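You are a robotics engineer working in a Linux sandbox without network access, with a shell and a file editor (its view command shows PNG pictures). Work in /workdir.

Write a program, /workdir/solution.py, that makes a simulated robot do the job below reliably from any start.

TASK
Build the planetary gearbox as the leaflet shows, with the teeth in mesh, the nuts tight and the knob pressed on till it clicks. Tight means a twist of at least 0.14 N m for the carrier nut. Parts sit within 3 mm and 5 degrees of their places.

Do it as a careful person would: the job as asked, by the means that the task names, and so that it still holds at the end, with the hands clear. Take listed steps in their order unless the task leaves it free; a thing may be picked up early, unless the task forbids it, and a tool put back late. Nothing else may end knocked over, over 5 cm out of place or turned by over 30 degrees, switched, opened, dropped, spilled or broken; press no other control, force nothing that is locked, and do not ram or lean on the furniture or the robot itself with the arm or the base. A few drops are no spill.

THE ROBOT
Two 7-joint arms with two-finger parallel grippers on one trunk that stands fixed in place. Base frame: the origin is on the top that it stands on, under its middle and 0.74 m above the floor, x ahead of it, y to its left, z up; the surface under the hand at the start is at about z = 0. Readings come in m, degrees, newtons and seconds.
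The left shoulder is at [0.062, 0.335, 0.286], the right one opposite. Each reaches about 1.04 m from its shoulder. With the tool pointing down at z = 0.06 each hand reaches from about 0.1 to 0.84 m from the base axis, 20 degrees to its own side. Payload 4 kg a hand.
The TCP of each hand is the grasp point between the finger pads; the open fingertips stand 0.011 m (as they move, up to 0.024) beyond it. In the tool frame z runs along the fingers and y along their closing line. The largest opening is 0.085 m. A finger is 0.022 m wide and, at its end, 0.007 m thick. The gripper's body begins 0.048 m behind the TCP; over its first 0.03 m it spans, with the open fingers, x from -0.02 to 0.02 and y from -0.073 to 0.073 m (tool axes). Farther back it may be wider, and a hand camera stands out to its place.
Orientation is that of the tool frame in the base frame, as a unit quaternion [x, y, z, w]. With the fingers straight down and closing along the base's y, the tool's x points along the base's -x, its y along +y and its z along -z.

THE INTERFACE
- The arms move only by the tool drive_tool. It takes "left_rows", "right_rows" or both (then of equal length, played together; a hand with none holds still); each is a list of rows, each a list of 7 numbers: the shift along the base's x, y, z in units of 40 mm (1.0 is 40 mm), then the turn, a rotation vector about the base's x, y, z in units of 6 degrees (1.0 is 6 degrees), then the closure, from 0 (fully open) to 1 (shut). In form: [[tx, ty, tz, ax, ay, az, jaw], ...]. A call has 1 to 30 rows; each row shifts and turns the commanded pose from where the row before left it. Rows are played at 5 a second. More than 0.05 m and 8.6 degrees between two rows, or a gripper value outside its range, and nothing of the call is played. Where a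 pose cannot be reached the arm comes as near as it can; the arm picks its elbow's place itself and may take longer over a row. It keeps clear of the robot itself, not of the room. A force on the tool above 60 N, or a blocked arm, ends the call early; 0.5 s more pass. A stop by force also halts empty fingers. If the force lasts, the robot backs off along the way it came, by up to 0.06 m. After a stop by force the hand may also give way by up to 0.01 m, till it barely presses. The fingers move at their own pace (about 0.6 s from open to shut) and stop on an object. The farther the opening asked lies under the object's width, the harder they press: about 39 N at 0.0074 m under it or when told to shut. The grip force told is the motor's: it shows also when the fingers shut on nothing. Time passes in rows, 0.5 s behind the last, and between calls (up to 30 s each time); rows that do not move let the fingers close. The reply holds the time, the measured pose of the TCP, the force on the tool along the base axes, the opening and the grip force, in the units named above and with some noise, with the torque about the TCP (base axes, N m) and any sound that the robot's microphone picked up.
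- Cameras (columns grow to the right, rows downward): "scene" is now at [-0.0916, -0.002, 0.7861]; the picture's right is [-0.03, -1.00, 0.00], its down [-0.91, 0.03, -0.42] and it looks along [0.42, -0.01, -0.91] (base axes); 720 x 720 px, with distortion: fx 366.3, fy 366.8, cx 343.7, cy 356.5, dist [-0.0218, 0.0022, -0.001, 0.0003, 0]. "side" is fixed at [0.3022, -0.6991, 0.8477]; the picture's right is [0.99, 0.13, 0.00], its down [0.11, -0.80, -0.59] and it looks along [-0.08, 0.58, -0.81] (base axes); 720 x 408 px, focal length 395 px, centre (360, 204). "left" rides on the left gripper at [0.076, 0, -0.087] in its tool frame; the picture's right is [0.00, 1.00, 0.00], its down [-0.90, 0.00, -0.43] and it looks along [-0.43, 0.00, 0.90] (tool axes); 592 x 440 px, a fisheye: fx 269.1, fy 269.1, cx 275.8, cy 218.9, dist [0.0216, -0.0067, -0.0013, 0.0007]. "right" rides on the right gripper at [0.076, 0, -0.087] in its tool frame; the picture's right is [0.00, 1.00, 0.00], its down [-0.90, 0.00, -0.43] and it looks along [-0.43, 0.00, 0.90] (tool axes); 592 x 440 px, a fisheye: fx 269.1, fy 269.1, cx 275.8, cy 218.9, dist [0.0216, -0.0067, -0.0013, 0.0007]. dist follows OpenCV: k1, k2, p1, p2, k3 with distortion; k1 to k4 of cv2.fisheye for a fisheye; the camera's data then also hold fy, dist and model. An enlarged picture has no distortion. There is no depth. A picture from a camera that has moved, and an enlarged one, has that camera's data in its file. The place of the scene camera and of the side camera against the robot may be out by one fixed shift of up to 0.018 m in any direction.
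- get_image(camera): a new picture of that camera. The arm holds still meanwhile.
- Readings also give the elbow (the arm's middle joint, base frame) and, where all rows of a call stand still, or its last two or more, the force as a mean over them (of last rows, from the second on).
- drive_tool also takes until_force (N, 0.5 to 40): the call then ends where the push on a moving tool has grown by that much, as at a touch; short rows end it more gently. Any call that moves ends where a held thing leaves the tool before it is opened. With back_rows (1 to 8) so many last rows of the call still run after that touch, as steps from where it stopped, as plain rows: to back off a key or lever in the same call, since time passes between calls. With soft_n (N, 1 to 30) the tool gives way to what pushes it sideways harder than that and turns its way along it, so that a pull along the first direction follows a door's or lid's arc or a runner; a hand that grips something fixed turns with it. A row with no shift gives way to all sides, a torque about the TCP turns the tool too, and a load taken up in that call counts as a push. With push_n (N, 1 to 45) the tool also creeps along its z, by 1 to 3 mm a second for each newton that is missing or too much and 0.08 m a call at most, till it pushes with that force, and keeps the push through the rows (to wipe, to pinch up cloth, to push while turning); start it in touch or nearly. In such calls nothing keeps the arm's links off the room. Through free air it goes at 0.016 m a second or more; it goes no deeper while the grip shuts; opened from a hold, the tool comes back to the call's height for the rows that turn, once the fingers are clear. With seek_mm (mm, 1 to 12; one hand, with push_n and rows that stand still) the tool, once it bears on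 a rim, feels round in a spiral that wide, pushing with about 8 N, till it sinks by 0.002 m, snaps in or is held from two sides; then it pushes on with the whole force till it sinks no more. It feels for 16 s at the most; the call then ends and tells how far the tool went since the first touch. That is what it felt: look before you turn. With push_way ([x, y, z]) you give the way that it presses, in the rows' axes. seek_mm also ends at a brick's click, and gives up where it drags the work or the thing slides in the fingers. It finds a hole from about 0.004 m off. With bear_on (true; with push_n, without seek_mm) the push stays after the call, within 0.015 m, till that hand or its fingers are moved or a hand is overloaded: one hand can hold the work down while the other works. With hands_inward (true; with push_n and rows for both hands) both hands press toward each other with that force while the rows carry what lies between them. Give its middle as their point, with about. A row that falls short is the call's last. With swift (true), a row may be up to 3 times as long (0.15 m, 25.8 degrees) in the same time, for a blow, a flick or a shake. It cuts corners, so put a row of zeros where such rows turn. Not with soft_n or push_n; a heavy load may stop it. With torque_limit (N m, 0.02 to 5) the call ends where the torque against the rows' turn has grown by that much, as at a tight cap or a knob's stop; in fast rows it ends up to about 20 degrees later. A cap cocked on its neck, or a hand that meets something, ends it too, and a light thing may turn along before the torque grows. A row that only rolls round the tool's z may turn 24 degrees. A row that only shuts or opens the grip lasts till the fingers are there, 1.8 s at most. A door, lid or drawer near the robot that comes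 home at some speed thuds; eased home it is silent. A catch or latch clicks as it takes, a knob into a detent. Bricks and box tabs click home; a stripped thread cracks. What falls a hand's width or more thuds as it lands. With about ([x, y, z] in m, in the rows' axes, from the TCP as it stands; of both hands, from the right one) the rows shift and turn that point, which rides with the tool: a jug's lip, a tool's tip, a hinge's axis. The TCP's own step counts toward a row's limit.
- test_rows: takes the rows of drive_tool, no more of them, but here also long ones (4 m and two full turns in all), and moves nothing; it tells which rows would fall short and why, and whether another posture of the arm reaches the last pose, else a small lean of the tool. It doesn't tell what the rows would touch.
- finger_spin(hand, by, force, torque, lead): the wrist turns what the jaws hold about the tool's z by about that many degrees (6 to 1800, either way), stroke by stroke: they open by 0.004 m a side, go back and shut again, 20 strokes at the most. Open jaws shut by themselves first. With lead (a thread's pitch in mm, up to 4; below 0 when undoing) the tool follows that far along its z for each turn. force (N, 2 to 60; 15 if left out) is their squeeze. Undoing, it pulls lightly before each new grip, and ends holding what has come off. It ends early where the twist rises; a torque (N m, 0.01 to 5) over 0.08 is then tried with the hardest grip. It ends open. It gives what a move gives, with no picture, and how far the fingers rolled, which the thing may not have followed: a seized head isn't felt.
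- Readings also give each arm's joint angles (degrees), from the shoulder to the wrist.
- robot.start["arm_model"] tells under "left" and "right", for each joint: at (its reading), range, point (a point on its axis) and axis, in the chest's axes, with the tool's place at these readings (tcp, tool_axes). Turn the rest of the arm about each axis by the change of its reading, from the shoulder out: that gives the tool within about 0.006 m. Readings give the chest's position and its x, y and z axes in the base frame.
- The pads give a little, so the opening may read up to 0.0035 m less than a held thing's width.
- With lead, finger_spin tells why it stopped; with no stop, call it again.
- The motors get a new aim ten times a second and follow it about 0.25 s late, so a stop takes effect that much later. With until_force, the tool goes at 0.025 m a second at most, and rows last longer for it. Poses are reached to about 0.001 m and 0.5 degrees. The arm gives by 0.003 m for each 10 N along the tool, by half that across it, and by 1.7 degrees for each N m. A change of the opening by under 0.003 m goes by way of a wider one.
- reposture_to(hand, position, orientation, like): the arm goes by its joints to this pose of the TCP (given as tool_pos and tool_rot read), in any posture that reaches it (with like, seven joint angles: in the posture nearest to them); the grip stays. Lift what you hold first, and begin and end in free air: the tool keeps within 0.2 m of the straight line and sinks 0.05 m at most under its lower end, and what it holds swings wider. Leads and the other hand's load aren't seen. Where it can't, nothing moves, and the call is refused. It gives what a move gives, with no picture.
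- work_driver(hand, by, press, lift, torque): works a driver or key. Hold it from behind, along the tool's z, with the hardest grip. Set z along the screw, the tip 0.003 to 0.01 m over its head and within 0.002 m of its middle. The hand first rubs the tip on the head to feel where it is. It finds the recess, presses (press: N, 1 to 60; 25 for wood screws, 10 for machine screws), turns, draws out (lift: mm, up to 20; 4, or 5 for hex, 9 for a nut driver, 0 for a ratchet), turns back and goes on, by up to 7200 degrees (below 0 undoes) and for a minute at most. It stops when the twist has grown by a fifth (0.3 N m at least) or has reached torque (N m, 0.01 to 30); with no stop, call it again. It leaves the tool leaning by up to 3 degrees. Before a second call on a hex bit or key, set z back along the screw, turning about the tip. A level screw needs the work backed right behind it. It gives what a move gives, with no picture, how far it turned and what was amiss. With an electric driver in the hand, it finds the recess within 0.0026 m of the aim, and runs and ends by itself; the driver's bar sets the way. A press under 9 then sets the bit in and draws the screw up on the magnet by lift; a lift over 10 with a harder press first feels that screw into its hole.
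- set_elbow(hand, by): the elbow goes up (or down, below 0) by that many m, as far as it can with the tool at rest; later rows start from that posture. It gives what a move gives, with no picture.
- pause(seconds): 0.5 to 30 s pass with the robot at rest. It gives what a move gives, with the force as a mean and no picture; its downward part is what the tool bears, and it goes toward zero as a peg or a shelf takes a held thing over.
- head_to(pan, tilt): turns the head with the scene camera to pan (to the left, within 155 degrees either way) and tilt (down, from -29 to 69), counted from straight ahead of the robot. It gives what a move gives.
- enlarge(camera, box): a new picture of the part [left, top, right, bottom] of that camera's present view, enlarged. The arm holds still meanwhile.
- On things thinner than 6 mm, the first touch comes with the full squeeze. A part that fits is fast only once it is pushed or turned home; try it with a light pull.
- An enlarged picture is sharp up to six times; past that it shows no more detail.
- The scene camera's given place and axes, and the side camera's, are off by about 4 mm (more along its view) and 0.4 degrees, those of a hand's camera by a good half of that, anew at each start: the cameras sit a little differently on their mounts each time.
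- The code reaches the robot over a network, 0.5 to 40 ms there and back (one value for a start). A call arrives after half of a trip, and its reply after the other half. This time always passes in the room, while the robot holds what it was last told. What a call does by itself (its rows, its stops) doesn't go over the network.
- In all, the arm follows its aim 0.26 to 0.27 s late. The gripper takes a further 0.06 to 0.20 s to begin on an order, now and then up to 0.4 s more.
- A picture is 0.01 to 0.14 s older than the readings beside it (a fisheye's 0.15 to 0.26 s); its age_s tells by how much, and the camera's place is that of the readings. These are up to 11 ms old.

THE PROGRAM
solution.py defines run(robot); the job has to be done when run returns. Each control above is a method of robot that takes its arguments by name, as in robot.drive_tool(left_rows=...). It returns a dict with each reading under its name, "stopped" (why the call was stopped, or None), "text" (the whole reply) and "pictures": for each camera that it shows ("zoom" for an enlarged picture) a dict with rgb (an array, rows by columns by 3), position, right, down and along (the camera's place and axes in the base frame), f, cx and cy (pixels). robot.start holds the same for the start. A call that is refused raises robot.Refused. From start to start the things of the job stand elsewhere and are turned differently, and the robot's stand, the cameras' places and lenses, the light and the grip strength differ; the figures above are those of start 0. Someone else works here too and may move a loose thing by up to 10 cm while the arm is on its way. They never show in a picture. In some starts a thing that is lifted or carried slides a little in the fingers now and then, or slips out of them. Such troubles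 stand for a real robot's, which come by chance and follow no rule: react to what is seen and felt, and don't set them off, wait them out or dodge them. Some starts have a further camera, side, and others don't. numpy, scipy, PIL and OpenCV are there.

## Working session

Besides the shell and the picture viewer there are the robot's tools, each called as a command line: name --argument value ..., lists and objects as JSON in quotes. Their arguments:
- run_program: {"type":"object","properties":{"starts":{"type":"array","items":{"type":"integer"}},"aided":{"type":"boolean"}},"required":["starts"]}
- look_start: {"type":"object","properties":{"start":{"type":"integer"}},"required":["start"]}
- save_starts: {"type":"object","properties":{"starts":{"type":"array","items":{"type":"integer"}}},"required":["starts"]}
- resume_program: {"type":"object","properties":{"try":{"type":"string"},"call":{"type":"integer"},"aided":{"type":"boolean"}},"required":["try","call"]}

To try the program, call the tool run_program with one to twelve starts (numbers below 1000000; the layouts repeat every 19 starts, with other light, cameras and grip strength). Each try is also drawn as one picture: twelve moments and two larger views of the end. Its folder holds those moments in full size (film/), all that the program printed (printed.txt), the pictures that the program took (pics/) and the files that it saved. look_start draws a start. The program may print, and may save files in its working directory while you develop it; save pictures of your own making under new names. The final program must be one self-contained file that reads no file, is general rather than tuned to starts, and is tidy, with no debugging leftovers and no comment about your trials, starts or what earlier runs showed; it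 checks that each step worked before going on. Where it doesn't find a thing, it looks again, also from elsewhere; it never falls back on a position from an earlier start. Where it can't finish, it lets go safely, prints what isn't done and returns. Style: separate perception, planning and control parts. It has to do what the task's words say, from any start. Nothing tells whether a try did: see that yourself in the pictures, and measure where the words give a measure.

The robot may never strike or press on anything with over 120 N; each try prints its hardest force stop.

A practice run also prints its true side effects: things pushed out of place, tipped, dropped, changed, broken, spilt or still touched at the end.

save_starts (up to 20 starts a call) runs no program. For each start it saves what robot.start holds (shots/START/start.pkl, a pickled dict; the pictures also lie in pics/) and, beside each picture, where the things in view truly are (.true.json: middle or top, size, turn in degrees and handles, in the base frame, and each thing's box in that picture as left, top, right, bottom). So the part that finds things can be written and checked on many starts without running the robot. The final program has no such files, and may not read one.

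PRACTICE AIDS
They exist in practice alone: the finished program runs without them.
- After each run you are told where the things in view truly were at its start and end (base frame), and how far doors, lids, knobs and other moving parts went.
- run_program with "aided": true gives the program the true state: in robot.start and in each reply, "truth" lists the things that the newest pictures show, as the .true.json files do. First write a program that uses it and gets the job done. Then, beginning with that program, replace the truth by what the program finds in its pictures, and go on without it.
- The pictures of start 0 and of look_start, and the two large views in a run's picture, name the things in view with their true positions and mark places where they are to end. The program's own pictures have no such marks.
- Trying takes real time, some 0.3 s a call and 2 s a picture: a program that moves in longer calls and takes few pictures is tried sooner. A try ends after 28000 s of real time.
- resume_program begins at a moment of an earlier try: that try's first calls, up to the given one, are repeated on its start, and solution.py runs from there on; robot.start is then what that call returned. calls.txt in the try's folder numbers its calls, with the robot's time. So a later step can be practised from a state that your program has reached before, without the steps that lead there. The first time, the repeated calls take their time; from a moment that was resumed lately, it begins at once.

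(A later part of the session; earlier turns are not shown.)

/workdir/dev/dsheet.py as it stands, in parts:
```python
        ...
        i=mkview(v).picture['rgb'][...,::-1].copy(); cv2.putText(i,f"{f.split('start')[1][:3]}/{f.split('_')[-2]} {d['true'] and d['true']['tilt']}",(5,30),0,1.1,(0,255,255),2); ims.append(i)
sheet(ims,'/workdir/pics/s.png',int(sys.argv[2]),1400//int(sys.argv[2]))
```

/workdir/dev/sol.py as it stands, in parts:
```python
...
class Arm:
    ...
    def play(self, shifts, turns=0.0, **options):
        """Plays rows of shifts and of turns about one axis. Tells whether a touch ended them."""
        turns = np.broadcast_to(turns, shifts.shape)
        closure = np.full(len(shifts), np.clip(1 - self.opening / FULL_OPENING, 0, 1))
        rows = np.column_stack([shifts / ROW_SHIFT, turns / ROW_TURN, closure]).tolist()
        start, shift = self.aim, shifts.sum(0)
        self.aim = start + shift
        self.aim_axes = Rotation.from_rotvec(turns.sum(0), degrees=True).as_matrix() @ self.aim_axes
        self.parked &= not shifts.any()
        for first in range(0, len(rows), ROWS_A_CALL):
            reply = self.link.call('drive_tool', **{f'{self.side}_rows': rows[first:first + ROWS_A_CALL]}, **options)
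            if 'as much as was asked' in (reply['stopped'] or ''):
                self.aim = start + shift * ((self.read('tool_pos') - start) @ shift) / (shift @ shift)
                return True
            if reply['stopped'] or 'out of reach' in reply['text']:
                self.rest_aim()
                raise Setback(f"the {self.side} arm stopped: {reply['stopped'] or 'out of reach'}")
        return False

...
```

run_program --starts '[200,201,202,203,204,205,206,207,208,209,210,211]' --aided false

```text
start 200: the program ran to its end; ended at 1441 s after 572 calls; force stops 0; side effects: none; picture: runs/034_start200/film.png
truly, at the start (base frame, m): gearbox base middle [0.282, 0.141, 0.03], turned -81.0 degrees; ring gear middle [0.256, 0.433, 0.008], turned 79.0 degrees; ball bearing middle [0.309, -0.01, 0.016], turned -107.0 degrees; ball bearing middle [0.296, -0.052, 0.016], turned -107.0 degrees; ball bearing middle [0.284, -0.094, 0.016], turned -107.0 degrees; ball bearing middle [0.271, -0.136, 0.016], turned -107.0 degrees; ball bearing middle [0.259, -0.179, 0.016], turned -107.0 degrees; sun gear middle [0.392, 0.306, 0.024], turned -7.0 degrees; planet gear middle [0.108, 0.178, 0.011], turned -142.0 degrees; planet gear middle [0.398, 0.428, 0.011], turned -161.0 degrees; planet gear middle [0.463, 0.244, 0.011], turned 65.0 degrees; planet carrier middle [0.44, 0.036, 0.006], turned 82.0 degrees; carrier nut middle [0.484, 0.185, 0.007], turned 117.0 degrees; carrier nut middle [0.39, -0.131, 0.007], turned 4.0 degrees; carrier nut middle [0.455, -0.131, 0.007], turned -71.0 degrees; drive knob middle [0.19, -0.257, 0.009], turned 56.0 degrees
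truly, at the end (base frame, m): gearbox base middle [0.282, 0.141, 0.03], turned -81.0 degrees; ring gear middle [0.282, 0.14, 0.022], turned 131.0 degrees; ball bearing middle [0.269, 0.107, 0.019], turned -159.0 degrees; ball bearing middle [0.282, 0.141, 0.019], turned -71.0 degrees; ball bearing middle [0.317, 0.147, 0.019], turned -43.0 degrees; ball bearing middle [0.259, 0.169, 0.019], turned -103.0 degrees; ball bearing middle [0.282, 0.141, 0.047], turned -84.0 degrees; sun gear middle [0.282, 0.141, 0.039], turned -24.0 degrees; planet gear middle [0.27, 0.107, 0.026], turned -119.0 degrees; planet gear middle [0.317, 0.146, 0.026], turned 175.0 degrees; planet gear middle [0.26, 0.168, 0.026], turned 27.0 degrees; planet carrier middle [0.279, 0.132, 0.043], turned 159.0 degrees; carrier nut middle [0.269, 0.107, 0.053], turned 124.0 degrees; carrier nut middle [0.318, 0.147, 0.053], turned -33.0 degrees; carrier nut middle [0.259, 0.169, 0.053], turned 4.0 degrees; drive knob middle [0.282, 0.141, 0.061], turned 20.0 degrees
Trying again: the ring gear needs another grasp

start 201: the program ran to its end; ended at 4807 s after 1859 calls; force stops 0; side effects: none; picture: runs/034_start201/film.png
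truly, at the start (base frame, m): gearbox base middle [0.32, 0.205, 0.03], turned 5.0 degrees; ring gear middle [0.228, 0.447, 0.008], turned -151.0 degrees; ball bearing middle [0.306, 0.08, 0.016], turned -79.0 degrees; ball bearing middle [0.314, 0.037, 0.016], turned -79.0 degrees; ball bearing middle [0.322, -0.006, 0.016], turned -79.0 degrees; ball bearing middle [0.33, -0.05, 0.016], turned -79.0 degrees; ball bearing middle [0.339, -0.093, 0.016], turned -79.0 degrees; sun gear middle [0.136, 0.226, 0.024], turned -90.0 degrees; planet gear middle [0.369, 0.378, 0.011], turned -66.0 degrees; planet gear middle [0.519, 0.503, 0.011], turned -105.0 degrees; planet gear middle [0.459, 0.287, 0.011], turned -50.0 degrees; planet carrier middle [0.461, 0.092, 0.006], turned 93.0 degrees; carrier nut middle [0.068, 0.105, 0.007], turned 1.0 degrees; carrier nut middle [0.398, -0.086, 0.007], turned -64.0 degrees; carrier nut middle [0.221, -0.136, 0.007], turned 130.0 degrees; drive knob middle [0.414, -0.011, 0.009], turned 65.0 degrees
truly, at the end (base frame, m): gearbox base middle [0.317, 0.208, 0.03], turned 4.0 degrees; ring gear middle [0.318, 0.208, 0.022], turned -100.0 degrees; ball bearing middle [0.35, 0.192, 0.019], turned -81.0 degrees; ball bearing middle [0.314, 0.243, 0.019], turned -127.0 degrees; ball bearing middle [0.318, 0.208, 0.051], turned -93.0 degrees; ball bearing middle [0.288, 0.187, 0.019], turned 9.0 degrees; ball bearing middle [0.318, 0.208, 0.019], turned -24.0 degrees; sun gear middle [0.318, 0.209, 0.039], turned -31.0 degrees; planet gear middle [0.349, 0.191, 0.026], turned -104.0 degrees; planet gear middle [0.314, 0.243, 0.026], turned 150.0 degrees; planet gear middle [0.288, 0.187, 0.026], turned 2.0 degrees; planet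 carrier middle [0.31, 0.203, 0.043], turned 124.0 degrees; carrier nut middle [0.35, 0.192, 0.053], turned 28.0 degrees; carrier nut middle [0.288, 0.187, 0.053], turned -6.0 degrees; carrier nut middle [0.315, 0.244, 0.053], turned 94.0 degrees; drive knob middle [0.414, -0.011, 0.009], turned 65.0 degrees
Trying again: the ring gear in the rim does not sit right
Trying again: the bearing in the carrier does not sit right
Trying again: no bearing is to be seen
Trying again: no bearing is to be seen
Trying again: no bearing is to be seen
Trying again: no bearing is to be seen
Trying again: no bearing is to be seen
Giving up: it takes too long. Not done: bearing in the carrier, knob on the shaft

start 202: the program ran to its end; ended at 1568 s after 624 calls; force stops 0; side effects: none; picture: runs/034_start202/film.png
truly, at the start (base frame, m): gearbox base middle [0.232, 0.123, 0.03], turned -88.0 degrees; ring gear middle [0.248, 0.295, 0.008], turned -82.0 degrees; ball bearing middle [0.268, -0.011, 0.016], turned -97.0 degrees; ball bearing middle [0.263, -0.055, 0.016], turned -97.0 degrees; ball bearing middle [0.258, -0.099, 0.016], turned -97.0 degrees; ball bearing middle [0.253, -0.143, 0.016], turned -97.0 degrees; ball bearing middle [0.248, -0.186, 0.016], turned -97.0 degrees; sun gear middle [0.422, 0.051, 0.024], turned 151.0 degrees; planet gear middle [0.36, 0.284, 0.011], turned 96.0 degrees; planet gear middle [0.379, 0.415, 0.011], turned -177.0 degrees; planet gear middle [0.226, 0.424, 0.011], turned 73.0 degrees; planet carrier middle [0.114, -0.177, 0.006], turned -171.0 degrees; carrier nut middle [0.497, -0.16, 0.007], turned -43.0 degrees; carrier nut middle [0.424, -0.054, 0.007], turned 105.0 degrees; carrier nut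 middle [0.157, -0.025, 0.007], turned 58.0 degrees; drive knob middle [0.37, -0.021, 0.009], turned -172.0 degrees
truly, at the end (base frame, m): gearbox base middle [0.231, 0.128, 0.03], turned -90.0 degrees; ring gear middle [0.231, 0.128, 0.022], turned -139.0 degrees; ball bearing middle [0.231, 0.128, 0.019], turned -83.0 degrees; ball bearing middle [0.267, 0.128, 0.019], turned -168.0 degrees; ball bearing middle [0.213, 0.159, 0.019], turned -25.0 degrees; ball bearing middle [0.231, 0.128, 0.047], turned -82.0 degrees; ball bearing middle [0.213, 0.097, 0.019], turned -143.0 degrees; sun gear middle [0.231, 0.128, 0.039], turned 145.0 degrees; planet gear middle [0.213, 0.159, 0.026], turned 139.0 degrees; planet gear middle [0.267, 0.128, 0.026], turned 136.0 degrees; planet gear middle [0.213, 0.097, 0.026], turned 52.0 degrees; planet carrier middle [0.226, 0.12, 0.043], turned 151.0 degrees; carrier nut middle [0.213, 0.159, 0.053], turned -64.0 degrees; carrier nut middle [0.267, 0.128, 0.053], turned 131.0 degrees; carrier nut middle [0.213, 0.097, 0.053], turned -42.0 degrees; drive knob middle [0.231, 0.128, 0.061], turned 173.0 degrees
Trying again: the fingers did not close on the carrier
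Trying again: the fingers did not close on the carrier

start 203: the program ran to its end; ended at 1554 s after 612 calls; force stops 0; side effects: none; picture: runs/034_start203/film.png
truly, at the start (base frame, m): gearbox base middle [0.238, 0.075, 0.03], turned 101.0 degrees; ring gear middle [0.298, 0.302, 0.008], turned 89.0 degrees; ball bearing middle [0.269, -0.093, 0.016], turned -94.0 degrees; ball bearing middle [0.266, -0.137, 0.016], turned -94.0 degrees; ball bearing middle [0.264, -0.181, 0.016], turned -94.0 degrees; ball bearing middle [0.261, -0.225, 0.016], turned -94.0 degrees; ball bearing middle [0.258, -0.269, 0.016], turned -94.0 degrees; sun gear middle [0.275, 0.429, 0.024], turned 72.0 degrees; planet gear middle [0.123, 0.248, 0.011], turned 3.0 degrees; planet gear middle [0.17, 0.376, 0.011], turned -75.0 degrees; planet gear middle [0.423, 0.219, 0.011], turned -76.0 degrees; planet carrier middle [0.396, 0.012, 0.006], turned 2.0 degrees; carrier nut middle [0.412, -0.146, 0.007], turned -154.0 degrees; carrier nut middle [0.447, -0.28, 0.007], turned -21.0 degrees; carrier nut middle [0.051, -0.2, 0.007], turned 180.0 degrees; drive knob middle [0.329, -0.288, 0.009], turned 91.0 degrees
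truly, at the end (base frame, m): gearbox base middle [0.237, 0.076, 0.03], turned 101.0 degrees; ring gear middle [0.237, 0.076, 0.022], turned 115.0 degrees; ball bearing middle [0.237, 0.076, 0.019], turned -41.0 degrees; ball bearing middle [0.202, 0.069, 0.019], turned -145.0 degrees; ball bearing middle [0.237, 0.076, 0.047], turned -66.0 degrees; ball bearing middle [0.249, 0.11, 0.019], turned -131.0 degrees; ball bearing middle [0.26, 0.049, 0.019], turned -77.0 degrees; sun gear middle [0.236, 0.076, 0.039], turned 27.0 degrees; planet gear middle [0.249, 0.11, 0.026], turned 131.0 degrees; planet gear middle [0.26, 0.049, 0.026], turned 159.0 degrees; planet gear middle [0.201, 0.069, 0.026], turned -82.0 degrees; planet carrier middle [0.228, 0.074, 0.043], turned 101.0 degrees; carrier nut middle [0.26, 0.049, 0.053], turned -72.0 degrees; carrier nut middle [0.201, 0.069, 0.053], turned -34.0 degrees; carrier nut middle [0.249, 0.11, 0.053], turned -172.0 degrees; drive knob middle [0.236, 0.076, 0.061], turned 102.0 degrees

start 204: the program ran to its end; ended at 1465 s after 573 calls; force stops 0; side effects: none; picture: runs/034_start204/film.png
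truly, at the start (base frame, m): gearbox base middle [0.225, -0.049, 0.03], turned 178.0 degrees; ring gear middle [0.115, 0.174, 0.008], turned -116.0 degrees; ball bearing middle [0.229, -0.203, 0.016], turned -87.0 degrees; ball bearing middle [0.231, -0.247, 0.016], turned -87.0 degrees; ball bearing middle [0.233, -0.291, 0.016], turned -87.0 degrees; ball bearing middle [0.235, -0.335, 0.016], turned -87.0 degrees; ball bearing middle [0.237, -0.379, 0.016], turned -87.0 degrees; sun gear middle [0.312, 0.21, 0.024], turned -78.0 degrees; planet gear middle [0.277, 0.141, 0.011], turned 165.0 degrees; planet gear middle [0.403, -0.103, 0.011], turned -10.0 degrees; planet gear middle [0.398, 0.102, 0.011], turned 20.0 degrees; planet carrier middle [0.397, -0.186, 0.006], turned -171.0 degrees; carrier nut middle [0.355, -0.336, 0.007], turned -2.0 degrees; carrier nut middle [0.167, -0.335, 0.007], turned -20.0 degrees; carrier nut middle [0.357, -0.466, 0.007], turned -146.0 degrees; drive knob middle [0.359, -0.278, 0.009], turned -137.0 degrees
truly, at the end (base frame, m): gearbox base middle [0.224, -0.051, 0.03], turned 178.0 degrees; ring gear middle [0.224, -0.051, 0.022], turned -139.0 degrees; ball bearing middle [0.194, -0.031, 0.019], turned -40.0 degrees; ball bearing middle [0.256, -0.034, 0.019], turned -166.0 degrees; ball bearing middle [0.223, -0.086, 0.019], turned -109.0 degrees; ball bearing middle [0.224, -0.051, 0.019], turned -90.0 degrees; ball bearing middle [0.224, -0.05, 0.047], turned -101.0 degrees; sun gear middle [0.224, -0.051, 0.039], turned -45.0 degrees; planet gear middle [0.194, -0.031, 0.026], turned 177.0 degrees; planet gear middle [0.256, -0.034, 0.026], turned 57.0 degrees; planet gear middle [0.223, -0.086, 0.026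], turned -64.0 degrees; planet carrier middle [0.233, -0.046, 0.043], turned -62.0 degrees; carrier nut middle [0.256, -0.034, 0.053], turned -15.0 degrees; carrier nut middle [0.194, -0.031, 0.053], turned -105.0 degrees; carrier nut middle [0.223, -0.087, 0.053], turned -47.0 degrees; drive knob middle [0.224, -0.051, 0.061], turned -170.0 degrees

start 205: the program ran to its end; ended at 1690 s after 569 calls; force stops 0; side effects: none; picture: runs/034_start205/film.png
truly, at the start (base frame, m): gearbox base middle [0.297, 0.216, 0.03], turned -88.0 degrees; ring gear middle [0.237, 0.396, 0.008], turned 174.0 degrees; ball bearing middle [0.311, 0.074, 0.016], turned -75.0 degrees; ball bearing middle [0.322, 0.032, 0.016], turned -75.0 degrees; ball bearing middle [0.334, -0.011, 0.016], turned -75.0 degrees; ball bearing middle [0.345, -0.053, 0.016], turned -75.0 degrees; ball bearing middle [0.356, -0.096, 0.016], turned -75.0 degrees; sun gear middle [0.451, 0.326, 0.024], turned -98.0 degrees; planet gear middle [0.322, 0.522, 0.011], turned 42.0 degrees; planet gear middle [0.496, 0.529, 0.011], turned -126.0 degrees; planet gear middle [0.435, 0.254, 0.011], turned 41.0 degrees; planet carrier middle [0.159, 0.023, 0.006], turned -29.0 degrees; carrier nut middle [0.442, -0.178, 0.007], turned 16.0 degrees; carrier nut middle [0.39, -0.183, 0.007], turned 106.0 degrees; carrier nut middle [0.31, -0.174, 0.007], turned -17.0 degrees; drive knob middle [0.447, 0.067, 0.009], turned -176.0 degrees
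truly, at the end (base frame, m): gearbox base middle [0.296, 0.22, 0.03], turned -91.0 degrees; ring gear middle [0.295, 0.22, 0.022], turned 167.0 degrees; ball bearing middle [0.296, 0.22, 0.019], turned -64.0 degrees; ball bearing middle [0.332, 0.219, 0.019], turned -137.0 degrees; ball bearing middle [0.279, 0.252, 0.019], turned -22.0 degrees; ball bearing middle [0.277, 0.19, 0.019], turned -62.0 degrees; ball bearing middle [0.296, 0.22, 0.047], turned -81.0 degrees; sun gear middle [0.296, 0.22, 0.039], turned -57.0 degrees; planet gear middle [0.277, 0.19, 0.026], turned 69.0 degrees; planet gear middle [0.332, 0.219, 0.026], turned -173.0 degrees; planet gear middle [0.279, 0.252, 0.026], turned 98.0 degrees; planet carrier middle [0.306, 0.22, 0.043], turned -92.0 degrees; carrier nut middle [0.277, 0.189, 0.053], turned -72.0 degrees; carrier nut middle [0.332, 0.219, 0.053], turned 141.0 degrees; carrier nut middle [0.279, 0.252, 0.053], turned -46.0 degrees; drive knob middle [0.296, 0.22, 0.061], turned -148.0 degrees
Trying again: the fingers could not turn: the grip shut on nothing

start 206: the program ran to its end; ended at 1472 s after 575 calls; force stops 0; side effects: none; picture: runs/034_start206/film.png
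truly, at the start (base frame, m): gearbox base middle [0.179, -0.004, 0.03], turned -86.0 degrees; ring gear middle [0.052, 0.163, 0.008], turned 179.0 degrees; ball bearing middle [0.195, -0.142, 0.016], turned -90.0 degrees; ball bearing middle [0.195, -0.186, 0.016], turned -90.0 degrees; ball bearing middle [0.196, -0.23, 0.016], turned -90.0 degrees; ball bearing middle [0.196, -0.274, 0.016], turned -90.0 degrees; ball bearing middle [0.196, -0.318, 0.016], turned -90.0 degrees; sun gear middle [0.206, 0.154, 0.024], turned 75.0 degrees; planet gear middle [0.195, 0.28, 0.011], turned -169.0 degrees; planet gear middle [0.274, 0.225, 0.011], turned -167.0 degrees; planet gear middle [0.266, 0.308, 0.011], turned -118.0 degrees; planet carrier middle [0.326, -0.091, 0.006], turned -98.0 degrees; carrier nut middle [0.276, -0.283, 0.007], turned -46.0 degrees; carrier nut middle [0.274, -0.163, 0.007], turned -63.0 degrees; carrier nut middle [0.181, -0.396, 0.007], turned 18.0 degrees; drive knob middle [0.12, -0.174, 0.009], turned 26.0 degrees
truly, at the end (base frame, m): gearbox base middle [0.178, -0.004, 0.03], turned -86.0 degrees; ring gear middle [0.178, -0.005, 0.022], turned 122.0 degrees; ball bearing middle [0.214, -0.001, 0.019], turned -15.0 degrees; ball bearing middle [0.179, -0.004, 0.019], turned -44.0 degrees; ball bearing middle [0.158, 0.025, 0.019], turned -73.0 degrees; ball bearing middle [0.163, -0.037, 0.019], turned -173.0 degrees; ball bearing middle [0.179, -0.004, 0.047], turned -101.0 degrees; sun gear middle [0.179, -0.004, 0.039], turned 99.0 degrees; planet gear middle [0.162, -0.037, 0.026], turned -135.0 degrees; planet gear middle [0.159, 0.025, 0.026], turned -133.0 degrees; planet gear middle [0.214, -0.002, 0.026], turned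 134.0 degrees; planet carrier middle [0.188, -0.003, 0.043], turned -86.0 degrees; carrier nut middle [0.214, -0.001, 0.053], turned 17.0 degrees; carrier nut middle [0.158, 0.026, 0.053], turned -78.0 degrees; carrier nut middle [0.163, -0.037, 0.053], turned 85.0 degrees; drive knob middle [0.179, -0.004, 0.061], turned 16.0 degrees
Trying again: the left arm has no free way

start 207: the program ran to its end; ended at 1534 s after 615 calls; force stops 0; side effects: none; picture: runs/034_start207/film.png
truly, at the start (base frame, m): gearbox base middle [0.254, -0.009, 0.03], turned 84.0 degrees; ring gear middle [0.237, 0.19, 0.008], turned -152.0 degrees; ball bearing middle [0.325, -0.177, 0.016], turned -102.0 degrees; ball bearing middle [0.315, -0.22, 0.016], turned -102.0 degrees; ball bearing middle [0.306, -0.263, 0.016], turned -102.0 degrees; ball bearing middle [0.297, -0.306, 0.016], turned -102.0 degrees; ball bearing middle [0.288, -0.349, 0.016], turned -102.0 degrees; sun gear middle [0.405, 0.079, 0.024], turned -79.0 degrees; planet gear middle [0.367, 0.27, 0.011], turned -10.0 degrees; planet gear middle [0.179, 0.36, 0.011], turned -157.0 degrees; planet gear middle [0.482, 0.091, 0.011], turned -130.0 degrees; planet carrier middle [0.414, -0.023, 0.006], turned -163.0 degrees; carrier nut middle [0.595, -0.223, 0.007], turned -69.0 degrees; carrier nut middle [0.512, -0.314, 0.007], turned -147.0 degrees; carrier nut middle [0.441, -0.261, 0.007], turned -119.0 degrees; drive knob middle [0.165, -0.285, 0.009], turned -177.0 degrees
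truly, at the end (base frame, m): gearbox base middle [0.254, -0.01, 0.03], turned 83.0 degrees; ring gear middle [0.254, -0.01, 0.022], turned 147.0 degrees; ball bearing middle [0.254, -0.01, 0.019], turned -70.0 degrees; ball bearing middle [0.218, -0.006, 0.019], turned -122.0 degrees; ball bearing middle [0.275, 0.019, 0.019], turned -168.0 degrees; ball bearing middle [0.268, -0.043, 0.019], turned -93.0 degrees; ball bearing middle [0.254, -0.01, 0.047], turned -117.0 degrees; sun gear middle [0.253, -0.009, 0.039], turned -107.0 degrees; planet gear middle [0.218, -0.006, 0.026], turned -8.0 degrees; planet gear middle [0.275, 0.018, 0.026], turned -163.0 degrees; planet gear middle [0.268, -0.043, 0.026], turned -162.0 degrees; planet carrier middle [0.258, -0.018, 0.043], turned -157.0 degrees; carrier nut middle [0.275, 0.019, 0.053], turned 24.0 degrees; carrier nut middle [0.218, -0.006, 0.053], turned 177.0 degrees; carrier nut middle [0.268, -0.043, 0.053], turned -54.0 degrees; drive knob middle [0.253, -0.009, 0.061], turned 98.0 degrees
Trying again: the fingers did not close on the planet gear

start 208: the program ran to its end; ended at 1471 s after 585 calls; force stops 0; side effects: none; picture: runs/034_start208/film.png
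truly, at the start (base frame, m): gearbox base middle [0.269, -0.042, 0.03], turned -88.0 degrees; ring gear middle [0.227, 0.172, 0.008], turned -88.0 degrees; ball bearing middle [0.158, -0.204, 0.016], turned -60.0 degrees; ball bearing middle [0.18, -0.242, 0.016], turned -60.0 degrees; ball bearing middle [0.202, -0.28, 0.016], turned -60.0 degrees; ball bearing middle [0.223, -0.318, 0.016], turned -60.0 degrees; ball bearing middle [0.245, -0.356, 0.016], turned -60.0 degrees; sun gear middle [0.379, 0.25, 0.024], turned -15.0 degrees; planet gear middle [0.348, 0.172, 0.011], turned 166.0 degrees; planet gear middle [0.18, 0.332, 0.011], turned -70.0 degrees; planet gear middle [0.415, 0.029, 0.011], turned 2.0 degrees; planet carrier middle [0.403, -0.187, 0.006], turned 6.0 degrees; carrier nut middle [0.134, -0.14, 0.007], turned 46.0 degrees; carrier nut middle [0.332, -0.261, 0.007], turned -55.0 degrees; carrier nut middle [0.464, -0.31, 0.007], turned 51.0 degrees; drive knob middle [0.374, -0.347, 0.009], turned 159.0 degrees
truly, at the end (base frame, m): gearbox base middle [0.27, -0.041, 0.03], turned -87.0 degrees; ring gear middle [0.27, -0.04, 0.022], turned -121.0 degrees; ball bearing middle [0.25, -0.011, 0.019], turned -68.0 degrees; ball bearing middle [0.253, -0.073, 0.019], turned -172.0 degrees; ball bearing middle [0.306, -0.04, 0.019], turned -22.0 degrees; ball bearing middle [0.27, -0.041, 0.019], turned -56.0 degrees; ball bearing middle [0.27, -0.041, 0.048], turned -45.0 degrees; sun gear middle [0.27, -0.04, 0.039], turned -63.0 degrees; planet gear middle [0.306, -0.04, 0.026], turned -165.0 degrees; planet gear middle [0.254, -0.073, 0.026], turned -59.0 degrees; planet gear middle [0.249, -0.011, 0.026], turned -31.0 degrees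; planet carrier middle [0.265, -0.033, 0.043], turned 32.0 degrees; carrier nut middle [0.253, -0.073, 0.053], turned -30.0 degrees; carrier nut middle [0.25, -0.011, 0.053], turned -73.0 degrees; carrier nut middle [0.306, -0.039, 0.053], turned -54.0 degrees; drive knob middle [0.27, -0.04, 0.061], turned -138.0 degrees
Trying again: the ring gear slipped out of the fingers

start 209: the program ran to its end; ended at 1495 s after 585 calls; force stops 0; side effects: none; picture: runs/034_start209/film.png
truly, at the start (base frame, m): gearbox base middle [0.264, -0.051, 0.03], turned -91.0 degrees; ring gear middle [0.19, 0.18, 0.008], turned -95.0 degrees; ball bearing middle [0.225, -0.173, 0.016], turned -81.0 degrees; ball bearing middle [0.232, -0.216, 0.016], turned -81.0 degrees; ball bearing middle [0.239, -0.26, 0.016], turned -81.0 degrees; ball bearing middle [0.247, -0.303, 0.016], turned -81.0 degrees; ball bearing middle [0.254, -0.346, 0.016], turned -81.0 degrees; sun gear middle [0.359, -0.224, 0.024], turned -119.0 degrees; planet gear middle [0.228, 0.344, 0.011], turned -177.0 degrees; planet gear middle [0.319, 0.274, 0.011], turned -137.0 degrees; planet gear middle [0.101, 0.023, 0.011], turned 125.0 degrees; planet carrier middle [0.493, -0.444, 0.006], turned 179.0 degrees; carrier nut middle [0.397, 0.037, 0.007], turned 179.0 degrees; carrier nut middle [0.406, -0.412, 0.007], turned -98.0 degrees; carrier nut middle [0.412, -0.145, 0.007], turned 40.0 degrees; drive knob middle [0.362, -0.352, 0.009], turned -5.0 degrees
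truly, at the end (base frame, m): gearbox base middle [0.265, -0.052, 0.03], turned -92.0 degrees; ring gear middle [0.265, -0.052, 0.022], turned -129.0 degrees; ball bearing middle [0.246, -0.083, 0.019], turned -129.0 degrees; ball bearing middle [0.248, -0.021, 0.019], turned -61.0 degrees; ball bearing middle [0.301, -0.053, 0.019], turned -4.0 degrees; ball bearing middle [0.265, -0.052, 0.019], turned -78.0 degrees; ball bearing middle [0.265, -0.052, 0.047], turned -66.0 degrees; sun gear middle [0.265, -0.052, 0.039], turned -129.0 degrees; planet gear middle [0.301, -0.054, 0.026], turned 168.0 degrees; planet gear middle [0.248, -0.021, 0.026], turned -70.0 degrees; planet gear middle [0.246, -0.083, 0.026], turned 174.0 degrees; planet carrier middle [0.274, -0.052, 0.043], turned -91.0 degrees; carrier nut middle [0.301, -0.053, 0.053], turned -66.0 degrees; carrier nut middle [0.246, -0.083, 0.053], turned -46.0 degrees; carrier nut middle [0.248, -0.02, 0.053], turned 104.0 degrees; drive knob middle [0.265, -0.052, 0.061], turned 53.0 degrees
Trying again: the planet gear needs another grasp
Trying again: the planet gear slipped out of the fingers

start 210: the program ran to its end; ended at 1523 s after 613 calls; force stops 0; side effects: none; picture: runs/034_start210/film.png
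truly, at the start (base frame, m): gearbox base middle [0.271, 0.168, 0.03], turned -91.0 degrees; ring gear middle [0.196, 0.365, 0.008], turned -177.0 degrees; ball bearing middle [0.236, 0.025, 0.016], turned -93.0 degrees; ball bearing middle [0.234, -0.019, 0.016], turned -93.0 degrees; ball bearing middle [0.232, -0.063, 0.016], turned -93.0 degrees; ball bearing middle [0.229, -0.107, 0.016], turned -93.0 degrees; ball bearing middle [0.227, -0.151, 0.016], turned -93.0 degrees; sun gear middle [0.41, 0.135, 0.024], turned -67.0 degrees; planet gear middle [0.199, 0.542, 0.011], turned -22.0 degrees; planet gear middle [0.419, 0.308, 0.011], turned 47.0 degrees; planet gear middle [0.409, 0.42, 0.011], turned 88.0 degrees; planet carrier middle [0.397, 0.025, 0.006], turned -176.0 degrees; carrier nut middle [0.097, 0.131, 0.007], turned -4.0 degrees; carrier nut middle [0.295, -0.101, 0.007], turned 153.0 degrees; carrier nut middle [0.26, -0.285, 0.007], turned -13.0 degrees; drive knob middle [0.089, 0.059, 0.009], turned 72.0 degrees
truly, at the end (base frame, m): gearbox base middle [0.271, 0.17, 0.03], turned -92.0 degrees; ring gear middle [0.271, 0.171, 0.022], turned 136.0 degrees; ball bearing middle [0.307, 0.169, 0.019], turned -159.0 degrees; ball bearing middle [0.271, 0.17, 0.019], turned -89.0 degrees; ball bearing middle [0.255, 0.202, 0.019], turned -38.0 degrees; ball bearing middle [0.252, 0.14, 0.019], turned -109.0 degrees; ball bearing middle [0.272, 0.17, 0.047], turned -84.0 degrees; sun gear middle [0.271, 0.17, 0.039], turned -58.0 degrees; planet gear middle [0.252, 0.14, 0.026], turned 158.0 degrees; planet gear middle [0.255, 0.202, 0.026], turned 69.0 degrees; planet gear middle [0.307, 0.169, 0.026], turned 69.0 degrees; planet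 carrier middle [0.267, 0.163, 0.043], turned 148.0 degrees; carrier nut middle [0.252, 0.14, 0.053], turned -75.0 degrees; carrier nut middle [0.307, 0.169, 0.053], turned -175.0 degrees; carrier nut middle [0.255, 0.202, 0.053], turned -24.0 degrees; drive knob middle [0.271, 0.17, 0.061], turned -5.0 degrees
Trying again: the right arm stopped: stopped in row 3 (right hand): the held thing left the tool; the commanded pose is now the measured one

start 211: the program ran to its end; ended at 1467 s after 566 calls; force stops 0; side effects: none; picture: runs/034_start211/film.png
truly, at the start (base frame, m): gearbox base middle [0.256, -0.045, 0.03], turned -91.0 degrees; ring gear middle [0.211, 0.178, 0.008], turned -168.0 degrees; ball bearing middle [0.223, -0.174, 0.016], turned -88.0 degrees; ball bearing middle [0.224, -0.218, 0.016], turned -88.0 degrees; ball bearing middle [0.226, -0.262, 0.016], turned -88.0 degrees; ball bearing middle [0.227, -0.306, 0.016], turned -88.0 degrees; ball bearing middle [0.228, -0.35, 0.016], turned -88.0 degrees; sun gear middle [0.407, -0.06, 0.024], turned 45.0 degrees; planet gear middle [0.334, 0.151, 0.011], turned 167.0 degrees; planet gear middle [0.363, 0.238, 0.011], turned 130.0 degrees; planet gear middle [0.514, 0.241, 0.011], turned -28.0 degrees; planet carrier middle [0.335, -0.347, 0.006], turned -158.0 degrees; carrier nut middle [0.123, -0.02, 0.007], turned 59.0 degrees; carrier nut middle [0.189, -0.464, 0.007], turned -87.0 degrees; carrier nut middle [0.381, -0.25, 0.007], turned 69.0 degrees; drive knob middle [0.073, -0.183, 0.009], turned -170.0 degrees
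truly, at the end (base frame, m): gearbox base middle [0.255, -0.044, 0.03], turned -91.0 degrees; ring gear middle [0.255, -0.045, 0.022], turned 161.0 degrees; ball bearing middle [0.255, -0.044, 0.047], turned -70.0 degrees; ball bearing middle [0.238, -0.013, 0.019], turned -73.0 degrees; ball bearing middle [0.255, -0.044, 0.019], turned -74.0 degrees; ball bearing middle [0.237, -0.075, 0.019], turned -133.0 degrees; ball bearing middle [0.291, -0.045, 0.019], turned -11.0 degrees; sun gear middle [0.256, -0.044, 0.039], turned 23.0 degrees; planet gear middle [0.291, -0.045, 0.026], turned -161.0 degrees; planet gear middle [0.238, -0.013, 0.026], turned 82.0 degrees; planet gear middle [0.237, -0.075, 0.026], turned -133.0 degrees; planet carrier middle [0.264, -0.045, 0.043], turned -91.0 degrees; carrier nut middle [0.237, -0.075, 0.053], turned -64.0 degrees; carrier nut middle [0.238, -0.013, 0.053], turned 33.0 degrees; carrier nut middle [0.291, -0.045, 0.053], turned 112.0 degrees; drive knob middle [0.256, -0.044, 0.061], turned -5.0 degrees
```

```bash
cd /workdir; cat runs/034_start201/printed.txt; wc -l runs/034_start201/calls.txt; sed -n 1,5p runs/034_start201/calls.txt; ls runs/034_start201/pics | wc -l
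```

```text
Trying again: the ring gear in the rim does not sit right
Trying again: the bearing in the carrier does not sit right
Trying again: no bearing is to be seen
Trying again: no bearing is to be seen
Trying again: no bearing is to be seen
Trying again: no bearing is to be seen
Trying again: no bearing is to be seen
Giving up: it takes too long. Not done: bearing in the carrier, knob on the shaft
1859 runs/034_start201/calls.txt
1 1.1 s pause
2 1.1 s get_image
3 9.6 s reposture_to
4 17.1 s reposture_to
5 18.2 s pause
980
```

View /workdir/runs/034_start201/film.png

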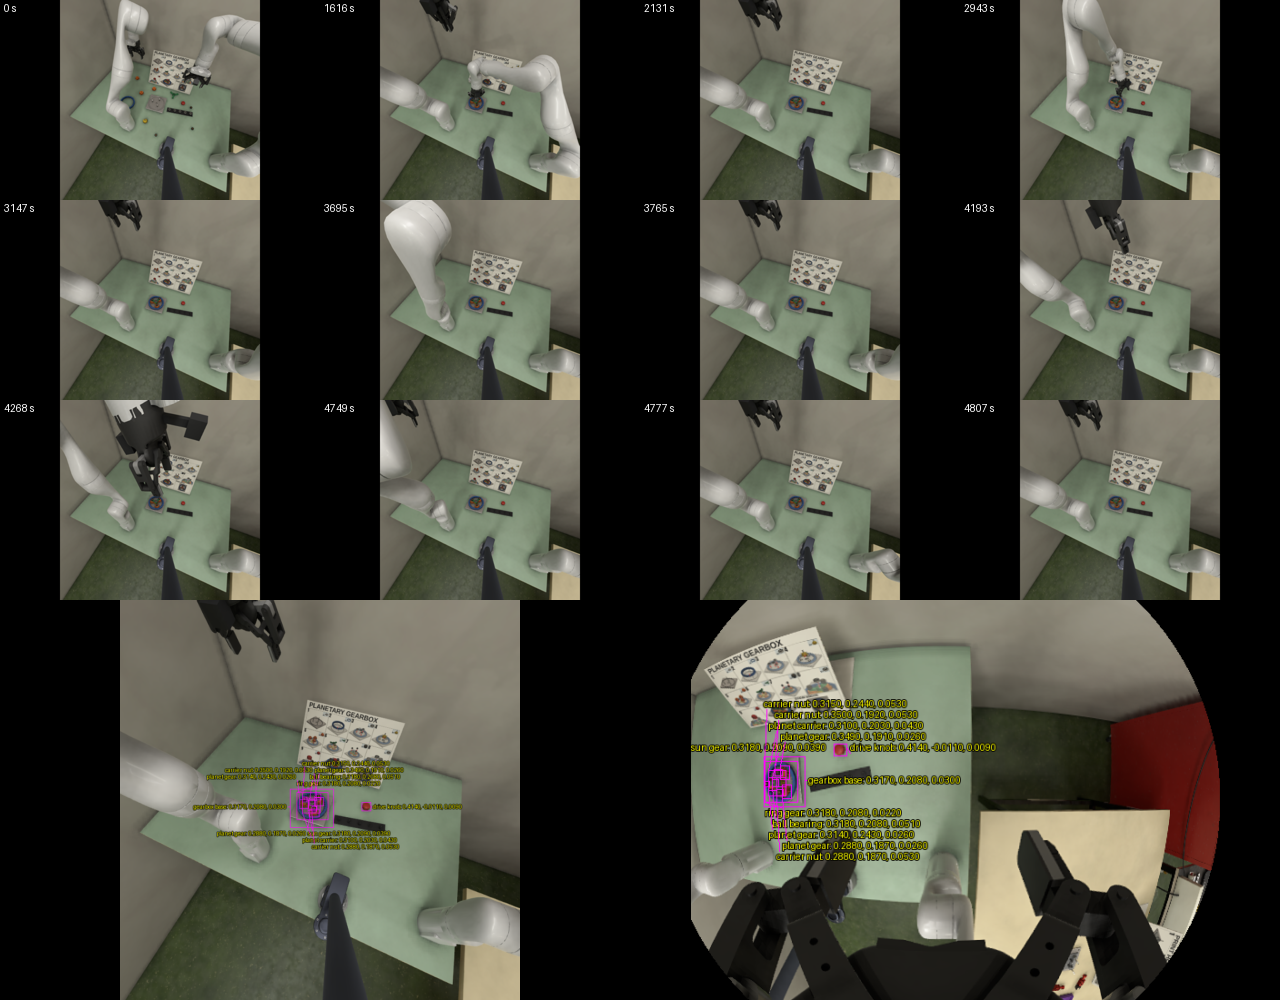

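```bash
cd /workdir/runs/034_start201; awk '$2>1480 && $2<1760' calls.txt | tr '\n' ';' | sed 's/ s / /g; s/drive_tool/D/g; s/reposture_to/R/g; s/pause/p/g'; echo; ls pics | sed -n 200,300p | grep png | tr '\n' ' '; ls; ls pics | head -4
```

```text
578 1518.8 finger_spin;579 1519.8 D;580 1531.4 finger_spin;581 1532.9 D;582 1541.5 R;583 1542.5 p;584 1542.5 enlarge;585 1543.7 p;586 1543.7 enlarge;587 1545.2 D;588 1546.3 D;589 1549.5 D;590 1550.8 D;591 1551.8 p;592 1551.9 get_image;593 1554.1 D;594 1559.8 R;595 1560.8 p;596 1560.8 enlarge;597 1562.1 D;598 1565.2 D;599 1566.6 D;600 1568.3 D;601 1570.5 D;602 1573.1 R;603 1574.1 p;604 1574.2 enlarge;605 1575.3 p;606 1575.3 enlarge;607 1576.6 D;608 1578.2 D;609 1579.2 D;610 1580.5 D;611 1585.9 D;612 1587.0 D;613 1587.9 D;614 1589.3 D;615 1594.6 D;616 1596.6 D;617 1597.9 D;618 1599.5 D;619 1600.3 R;620 1601.4 p;621 1601.4 enlarge;622 1602.5 p;623 1602.5 enlarge;624 1604.1 D;625 1605.1 D;626 1608.2 D;627 1610.6 D;628 1611.5 D;629 1613.5 D;630 1615.1 D;631 1616.1 p;632 1616.2 get_image;633 1619.0 D;634 1621.2 R;635 1623.5 R;636 1627.8 R;637 1628.9 p;638 1628.9 enlarge;639 1632.1 R;640 1633.2 p;641 1633.2 enlarge;642 1636.4 R;643 1637.4 p;644 1637.5 enlarge;645 1653.3 R;646 1654.3 p;647 1654.4 get_image;648 1656.1 p;649 1656.1 get_image;650 1657.9 p;651 1658.0 get_image;652 1660.2 p;653 1660.2 get_image;654 1662.6 D;655 1667.0 R;656 1668.0 p;657 1668.0 enlarge;658 1671.2 R;659 1672.3 p;660 1672.3 enlarge;661 1675.5 R;662 1676.6 p;663 1676.6 enlarge;664 1687.8 D;665 1693.7 R;666 1694.7 p;667 1694.7 enlarge;668 1698.1 R;669 1699.2 p;670 1699.2 enlarge;671 1702.7 R;672 1703.7 p;673 1703.7 enlarge;674 1715.9 D;675 1721.8 R;676 1722.9 p;677 1722.9 enlarge;678 1726.1 R;679 1727.2 p;680 1727.2 enlarge;681 1730.4 R;682 1731.5 p;683 1731.5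 enlarge;684 1743.7 D;685 1750.0 R;686 1751.0 p;687 1751.1 enlarge;688 1754.8 R;689 1755.8 p;690 1755.8 enlarge;691 1759.6 R;
1236_right.png 1238_scene.png 1242_left.png 1244_scene.png 1248_right.png 124_zoom.png 1250_scene.png 1255_zoom.png 1258_zoom.png 1261_zoom.png 1265_left.png 1267_scene.png 1271_right.png 1273_scene.png 1278_zoom.png 1281_zoom.png 1284_zoom.png 1288_left.png 1290_scene.png 1294_right.png 1296_scene.png 1298_scene.png 1301_left.png 1303_scene.png 1305_right.png 1307_scene.png 1312_zoom.png 1316_zoom.png 1320_zoom.png 1324_zoom.png 1327_zoom.png 1330_zoom.png 1334_zoom.png 1337_zoom.png 133_zoom.png 1340_zoom.png 1344_zoom.png 1347_zoom.png 1350_zoom.png 1355_zoom.png 1358_zoom.png 135_zoom.png 1361_zoom.png 1366_zoom.png 1369_zoom.png 1372_zoom.png 1376_zoom.png 1379_zoom.png 1382_zoom.png 1386_zoom.png 1389_zoom.png calls.txt
film
film.png
pics
printed.txt
solution.py
000_left.json
000_left.png
000_right.json
000_right.png
```

```bash
cd /workdir; python - <<'E'
import cv2, numpy as np
ims=[]
for n in (604,606,621,623,638,641,644,657):
    im=cv2.imread(f'runs/034_start201/pics/{n}_zoom.png'); s=400/max(im.shape[:2]); im=cv2.resize(im,None,fx=s,fy=s,interpolation=cv2.INTER_AREA)
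    c=np.zeros((400,400,3),np.uint8); c[:im.shape[0],:im.shape[1]]=im; cv2.putText(c,str(n),(5,20),0,.6,(0,255,255),2); ims.append(c)
cv2.imwrite('pics/s.png',np.vstack([np.hstack(ims[:4]),np.hstack(ims[4:])]))
E
grep -h -A16 '== bearing in the carrier' runs/02[58]*/log.txt runs/032*/log.txt | head -0; grep -h 'TOUCH bearing in the carrier' runs/0*/log.txt | awk '{print $NF}' | tr '\n' ' '
```

```text
-1.0 -1.0 -0.8 -0.9 -0.5 -0.8 -0.9 -0.9 -1.2 -0.1 [ WARN:0@0.010] global loadsave.cpp:275 findDecoder imread_('runs/034_start201/pics/604_zoom.png'): can't open/read file: check file path/integrity
Traceback (most recent call last):
  File "<stdin>", line 4, in <module>
AttributeError: 'NoneType' object has no attribute 'shape'
```

View /workdir/pics/s.png

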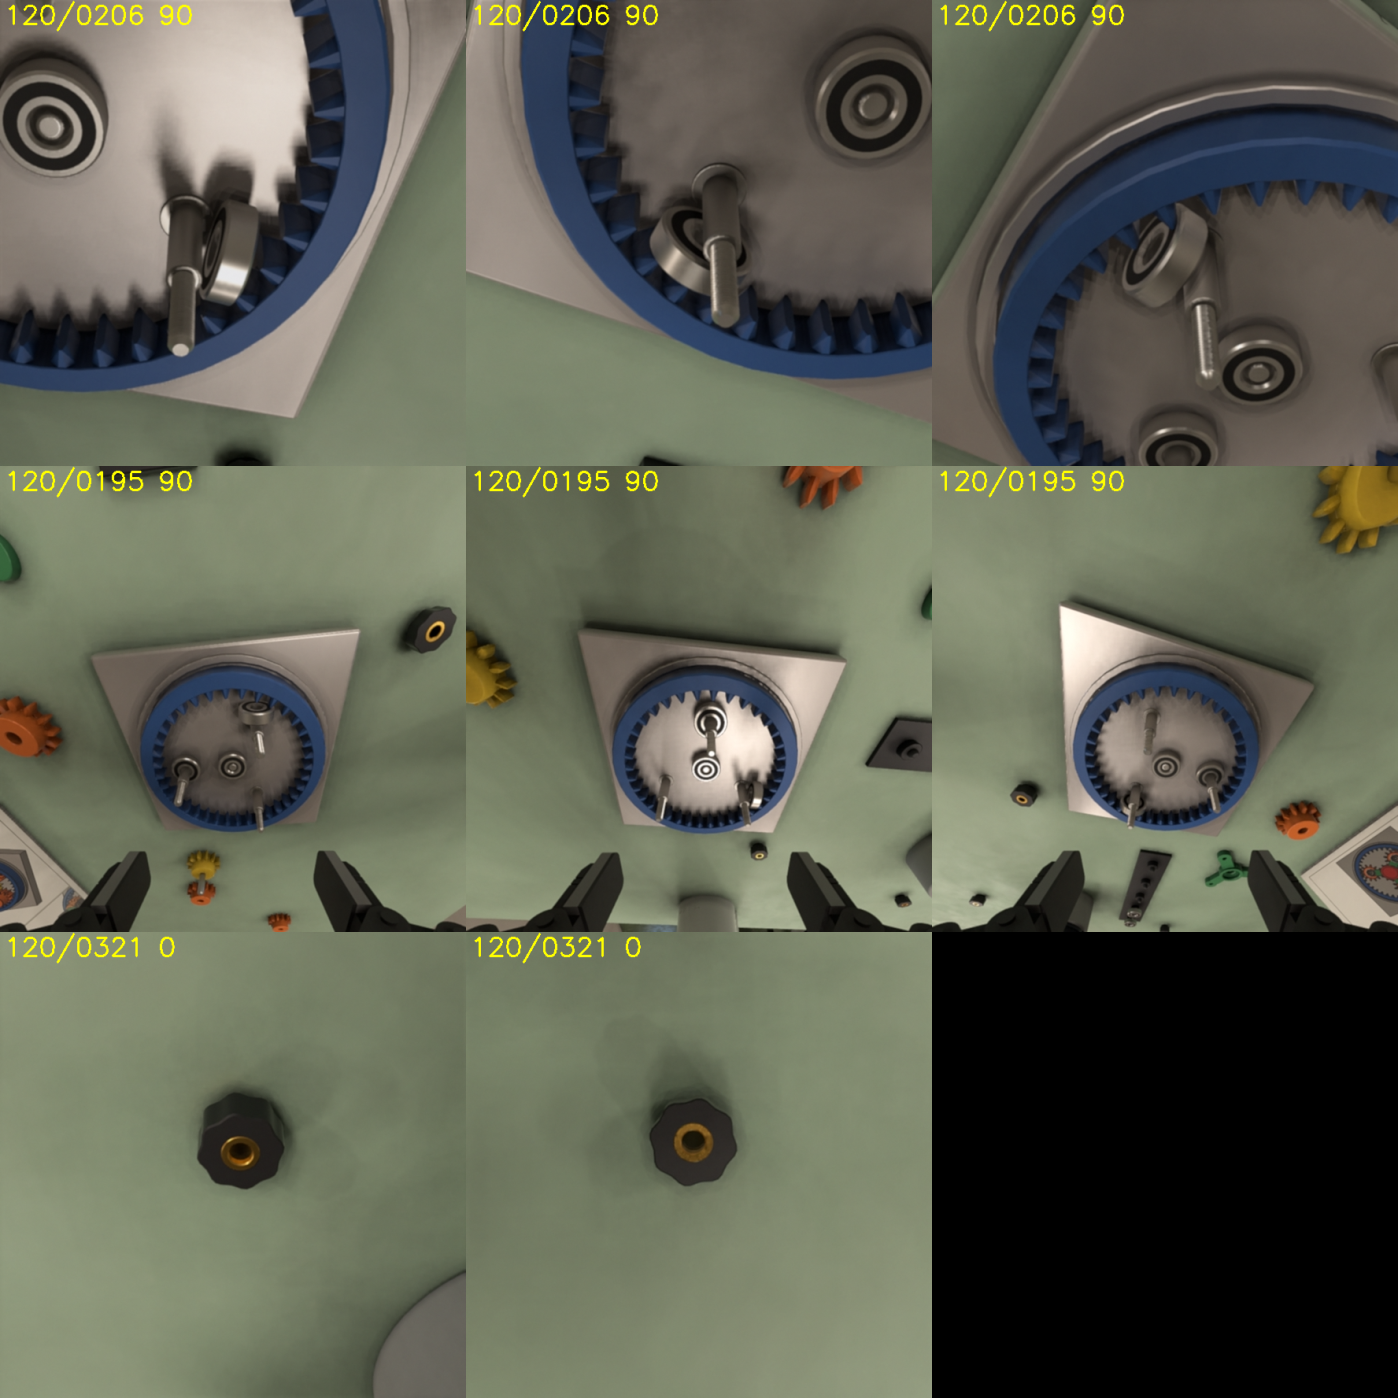

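```bash
cd /workdir/runs/034_start201; ls pics | grep png | sort -n | awk -F_ '$1>585 && $1<670' | tr '\n' ' '; ls pics | grep png | sort -n | head -12 | tr '\n' ' '; grep -c -E 'enlarge|get_image' calls.txt; ls pics | grep -c png; ls film
```

```text
589_scene.png 595_zoom.png 603_zoom.png 605_zoom.png 612_zoom.png 614_zoom.png 636_zoom.png 638_zoom.png 644_scene.png 648_zoom.png 656_zoom.png 658_zoom.png 000_left.png 000_right.png 000_scene.png 000_side.png 002_scene.png 008_left.png 010_right.png 012_scene.png 014_scene.png 016_scene.png 021_zoom.png 025_zoom.png 486
490
00_0s.png
01_1616s.png
02_2131s.png
03_2943s.png
04_3147s.png
05_3695s.png
06_3765s.png
07_4193s.png
08_4268s.png
09_4749s.png
10_4777s.png
11_4807s.png
```

```bash
cd /workdir; cat > dev/csheet.py <<'E'
import cv2, numpy as np, sys, glob, os
run = sys.argv[1]; want = list(map(int, sys.argv[2:]))
calls = [int(l.split()[0]) for l in open(f'{run}/calls.txt') if 'enlarge' in l or 'get_image' in l]
pics = sorted((f for f in glob.glob(f'{run}/pics/*.png') if not os.path.basename(f).startswith('000')), key=lambda f: int(os.path.basename(f).split('_')[0]))
M = dict(zip(calls, pics)); ims = []
for n in want:
    im = cv2.imread(M[n]); s = 400 / max(im.shape[:2]); im = cv2.resize(im, None, fx=s, fy=s, interpolation=cv2.INTER_AREA)
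    c = np.zeros((400, 400, 3), np.uint8); c[:im.shape[0], :im.shape[1]] = im; cv2.putText(c, f'{n} {os.path.basename(M[n])}', (5, 20), 0, .6, (0, 255, 255), 2); ims.append(c)
while len(ims) % 4: ims.append(0 * ims[0])
cv2.imwrite('/workdir/pics/s.png', np.vstack([np.hstack(ims[k:k + 4]) for k in range(0, len(ims), 4)]))
E
python dev/csheet.py runs/034_start201 604 606 621 623 638 641 644 657 && echo ok
```

```text
ok
```

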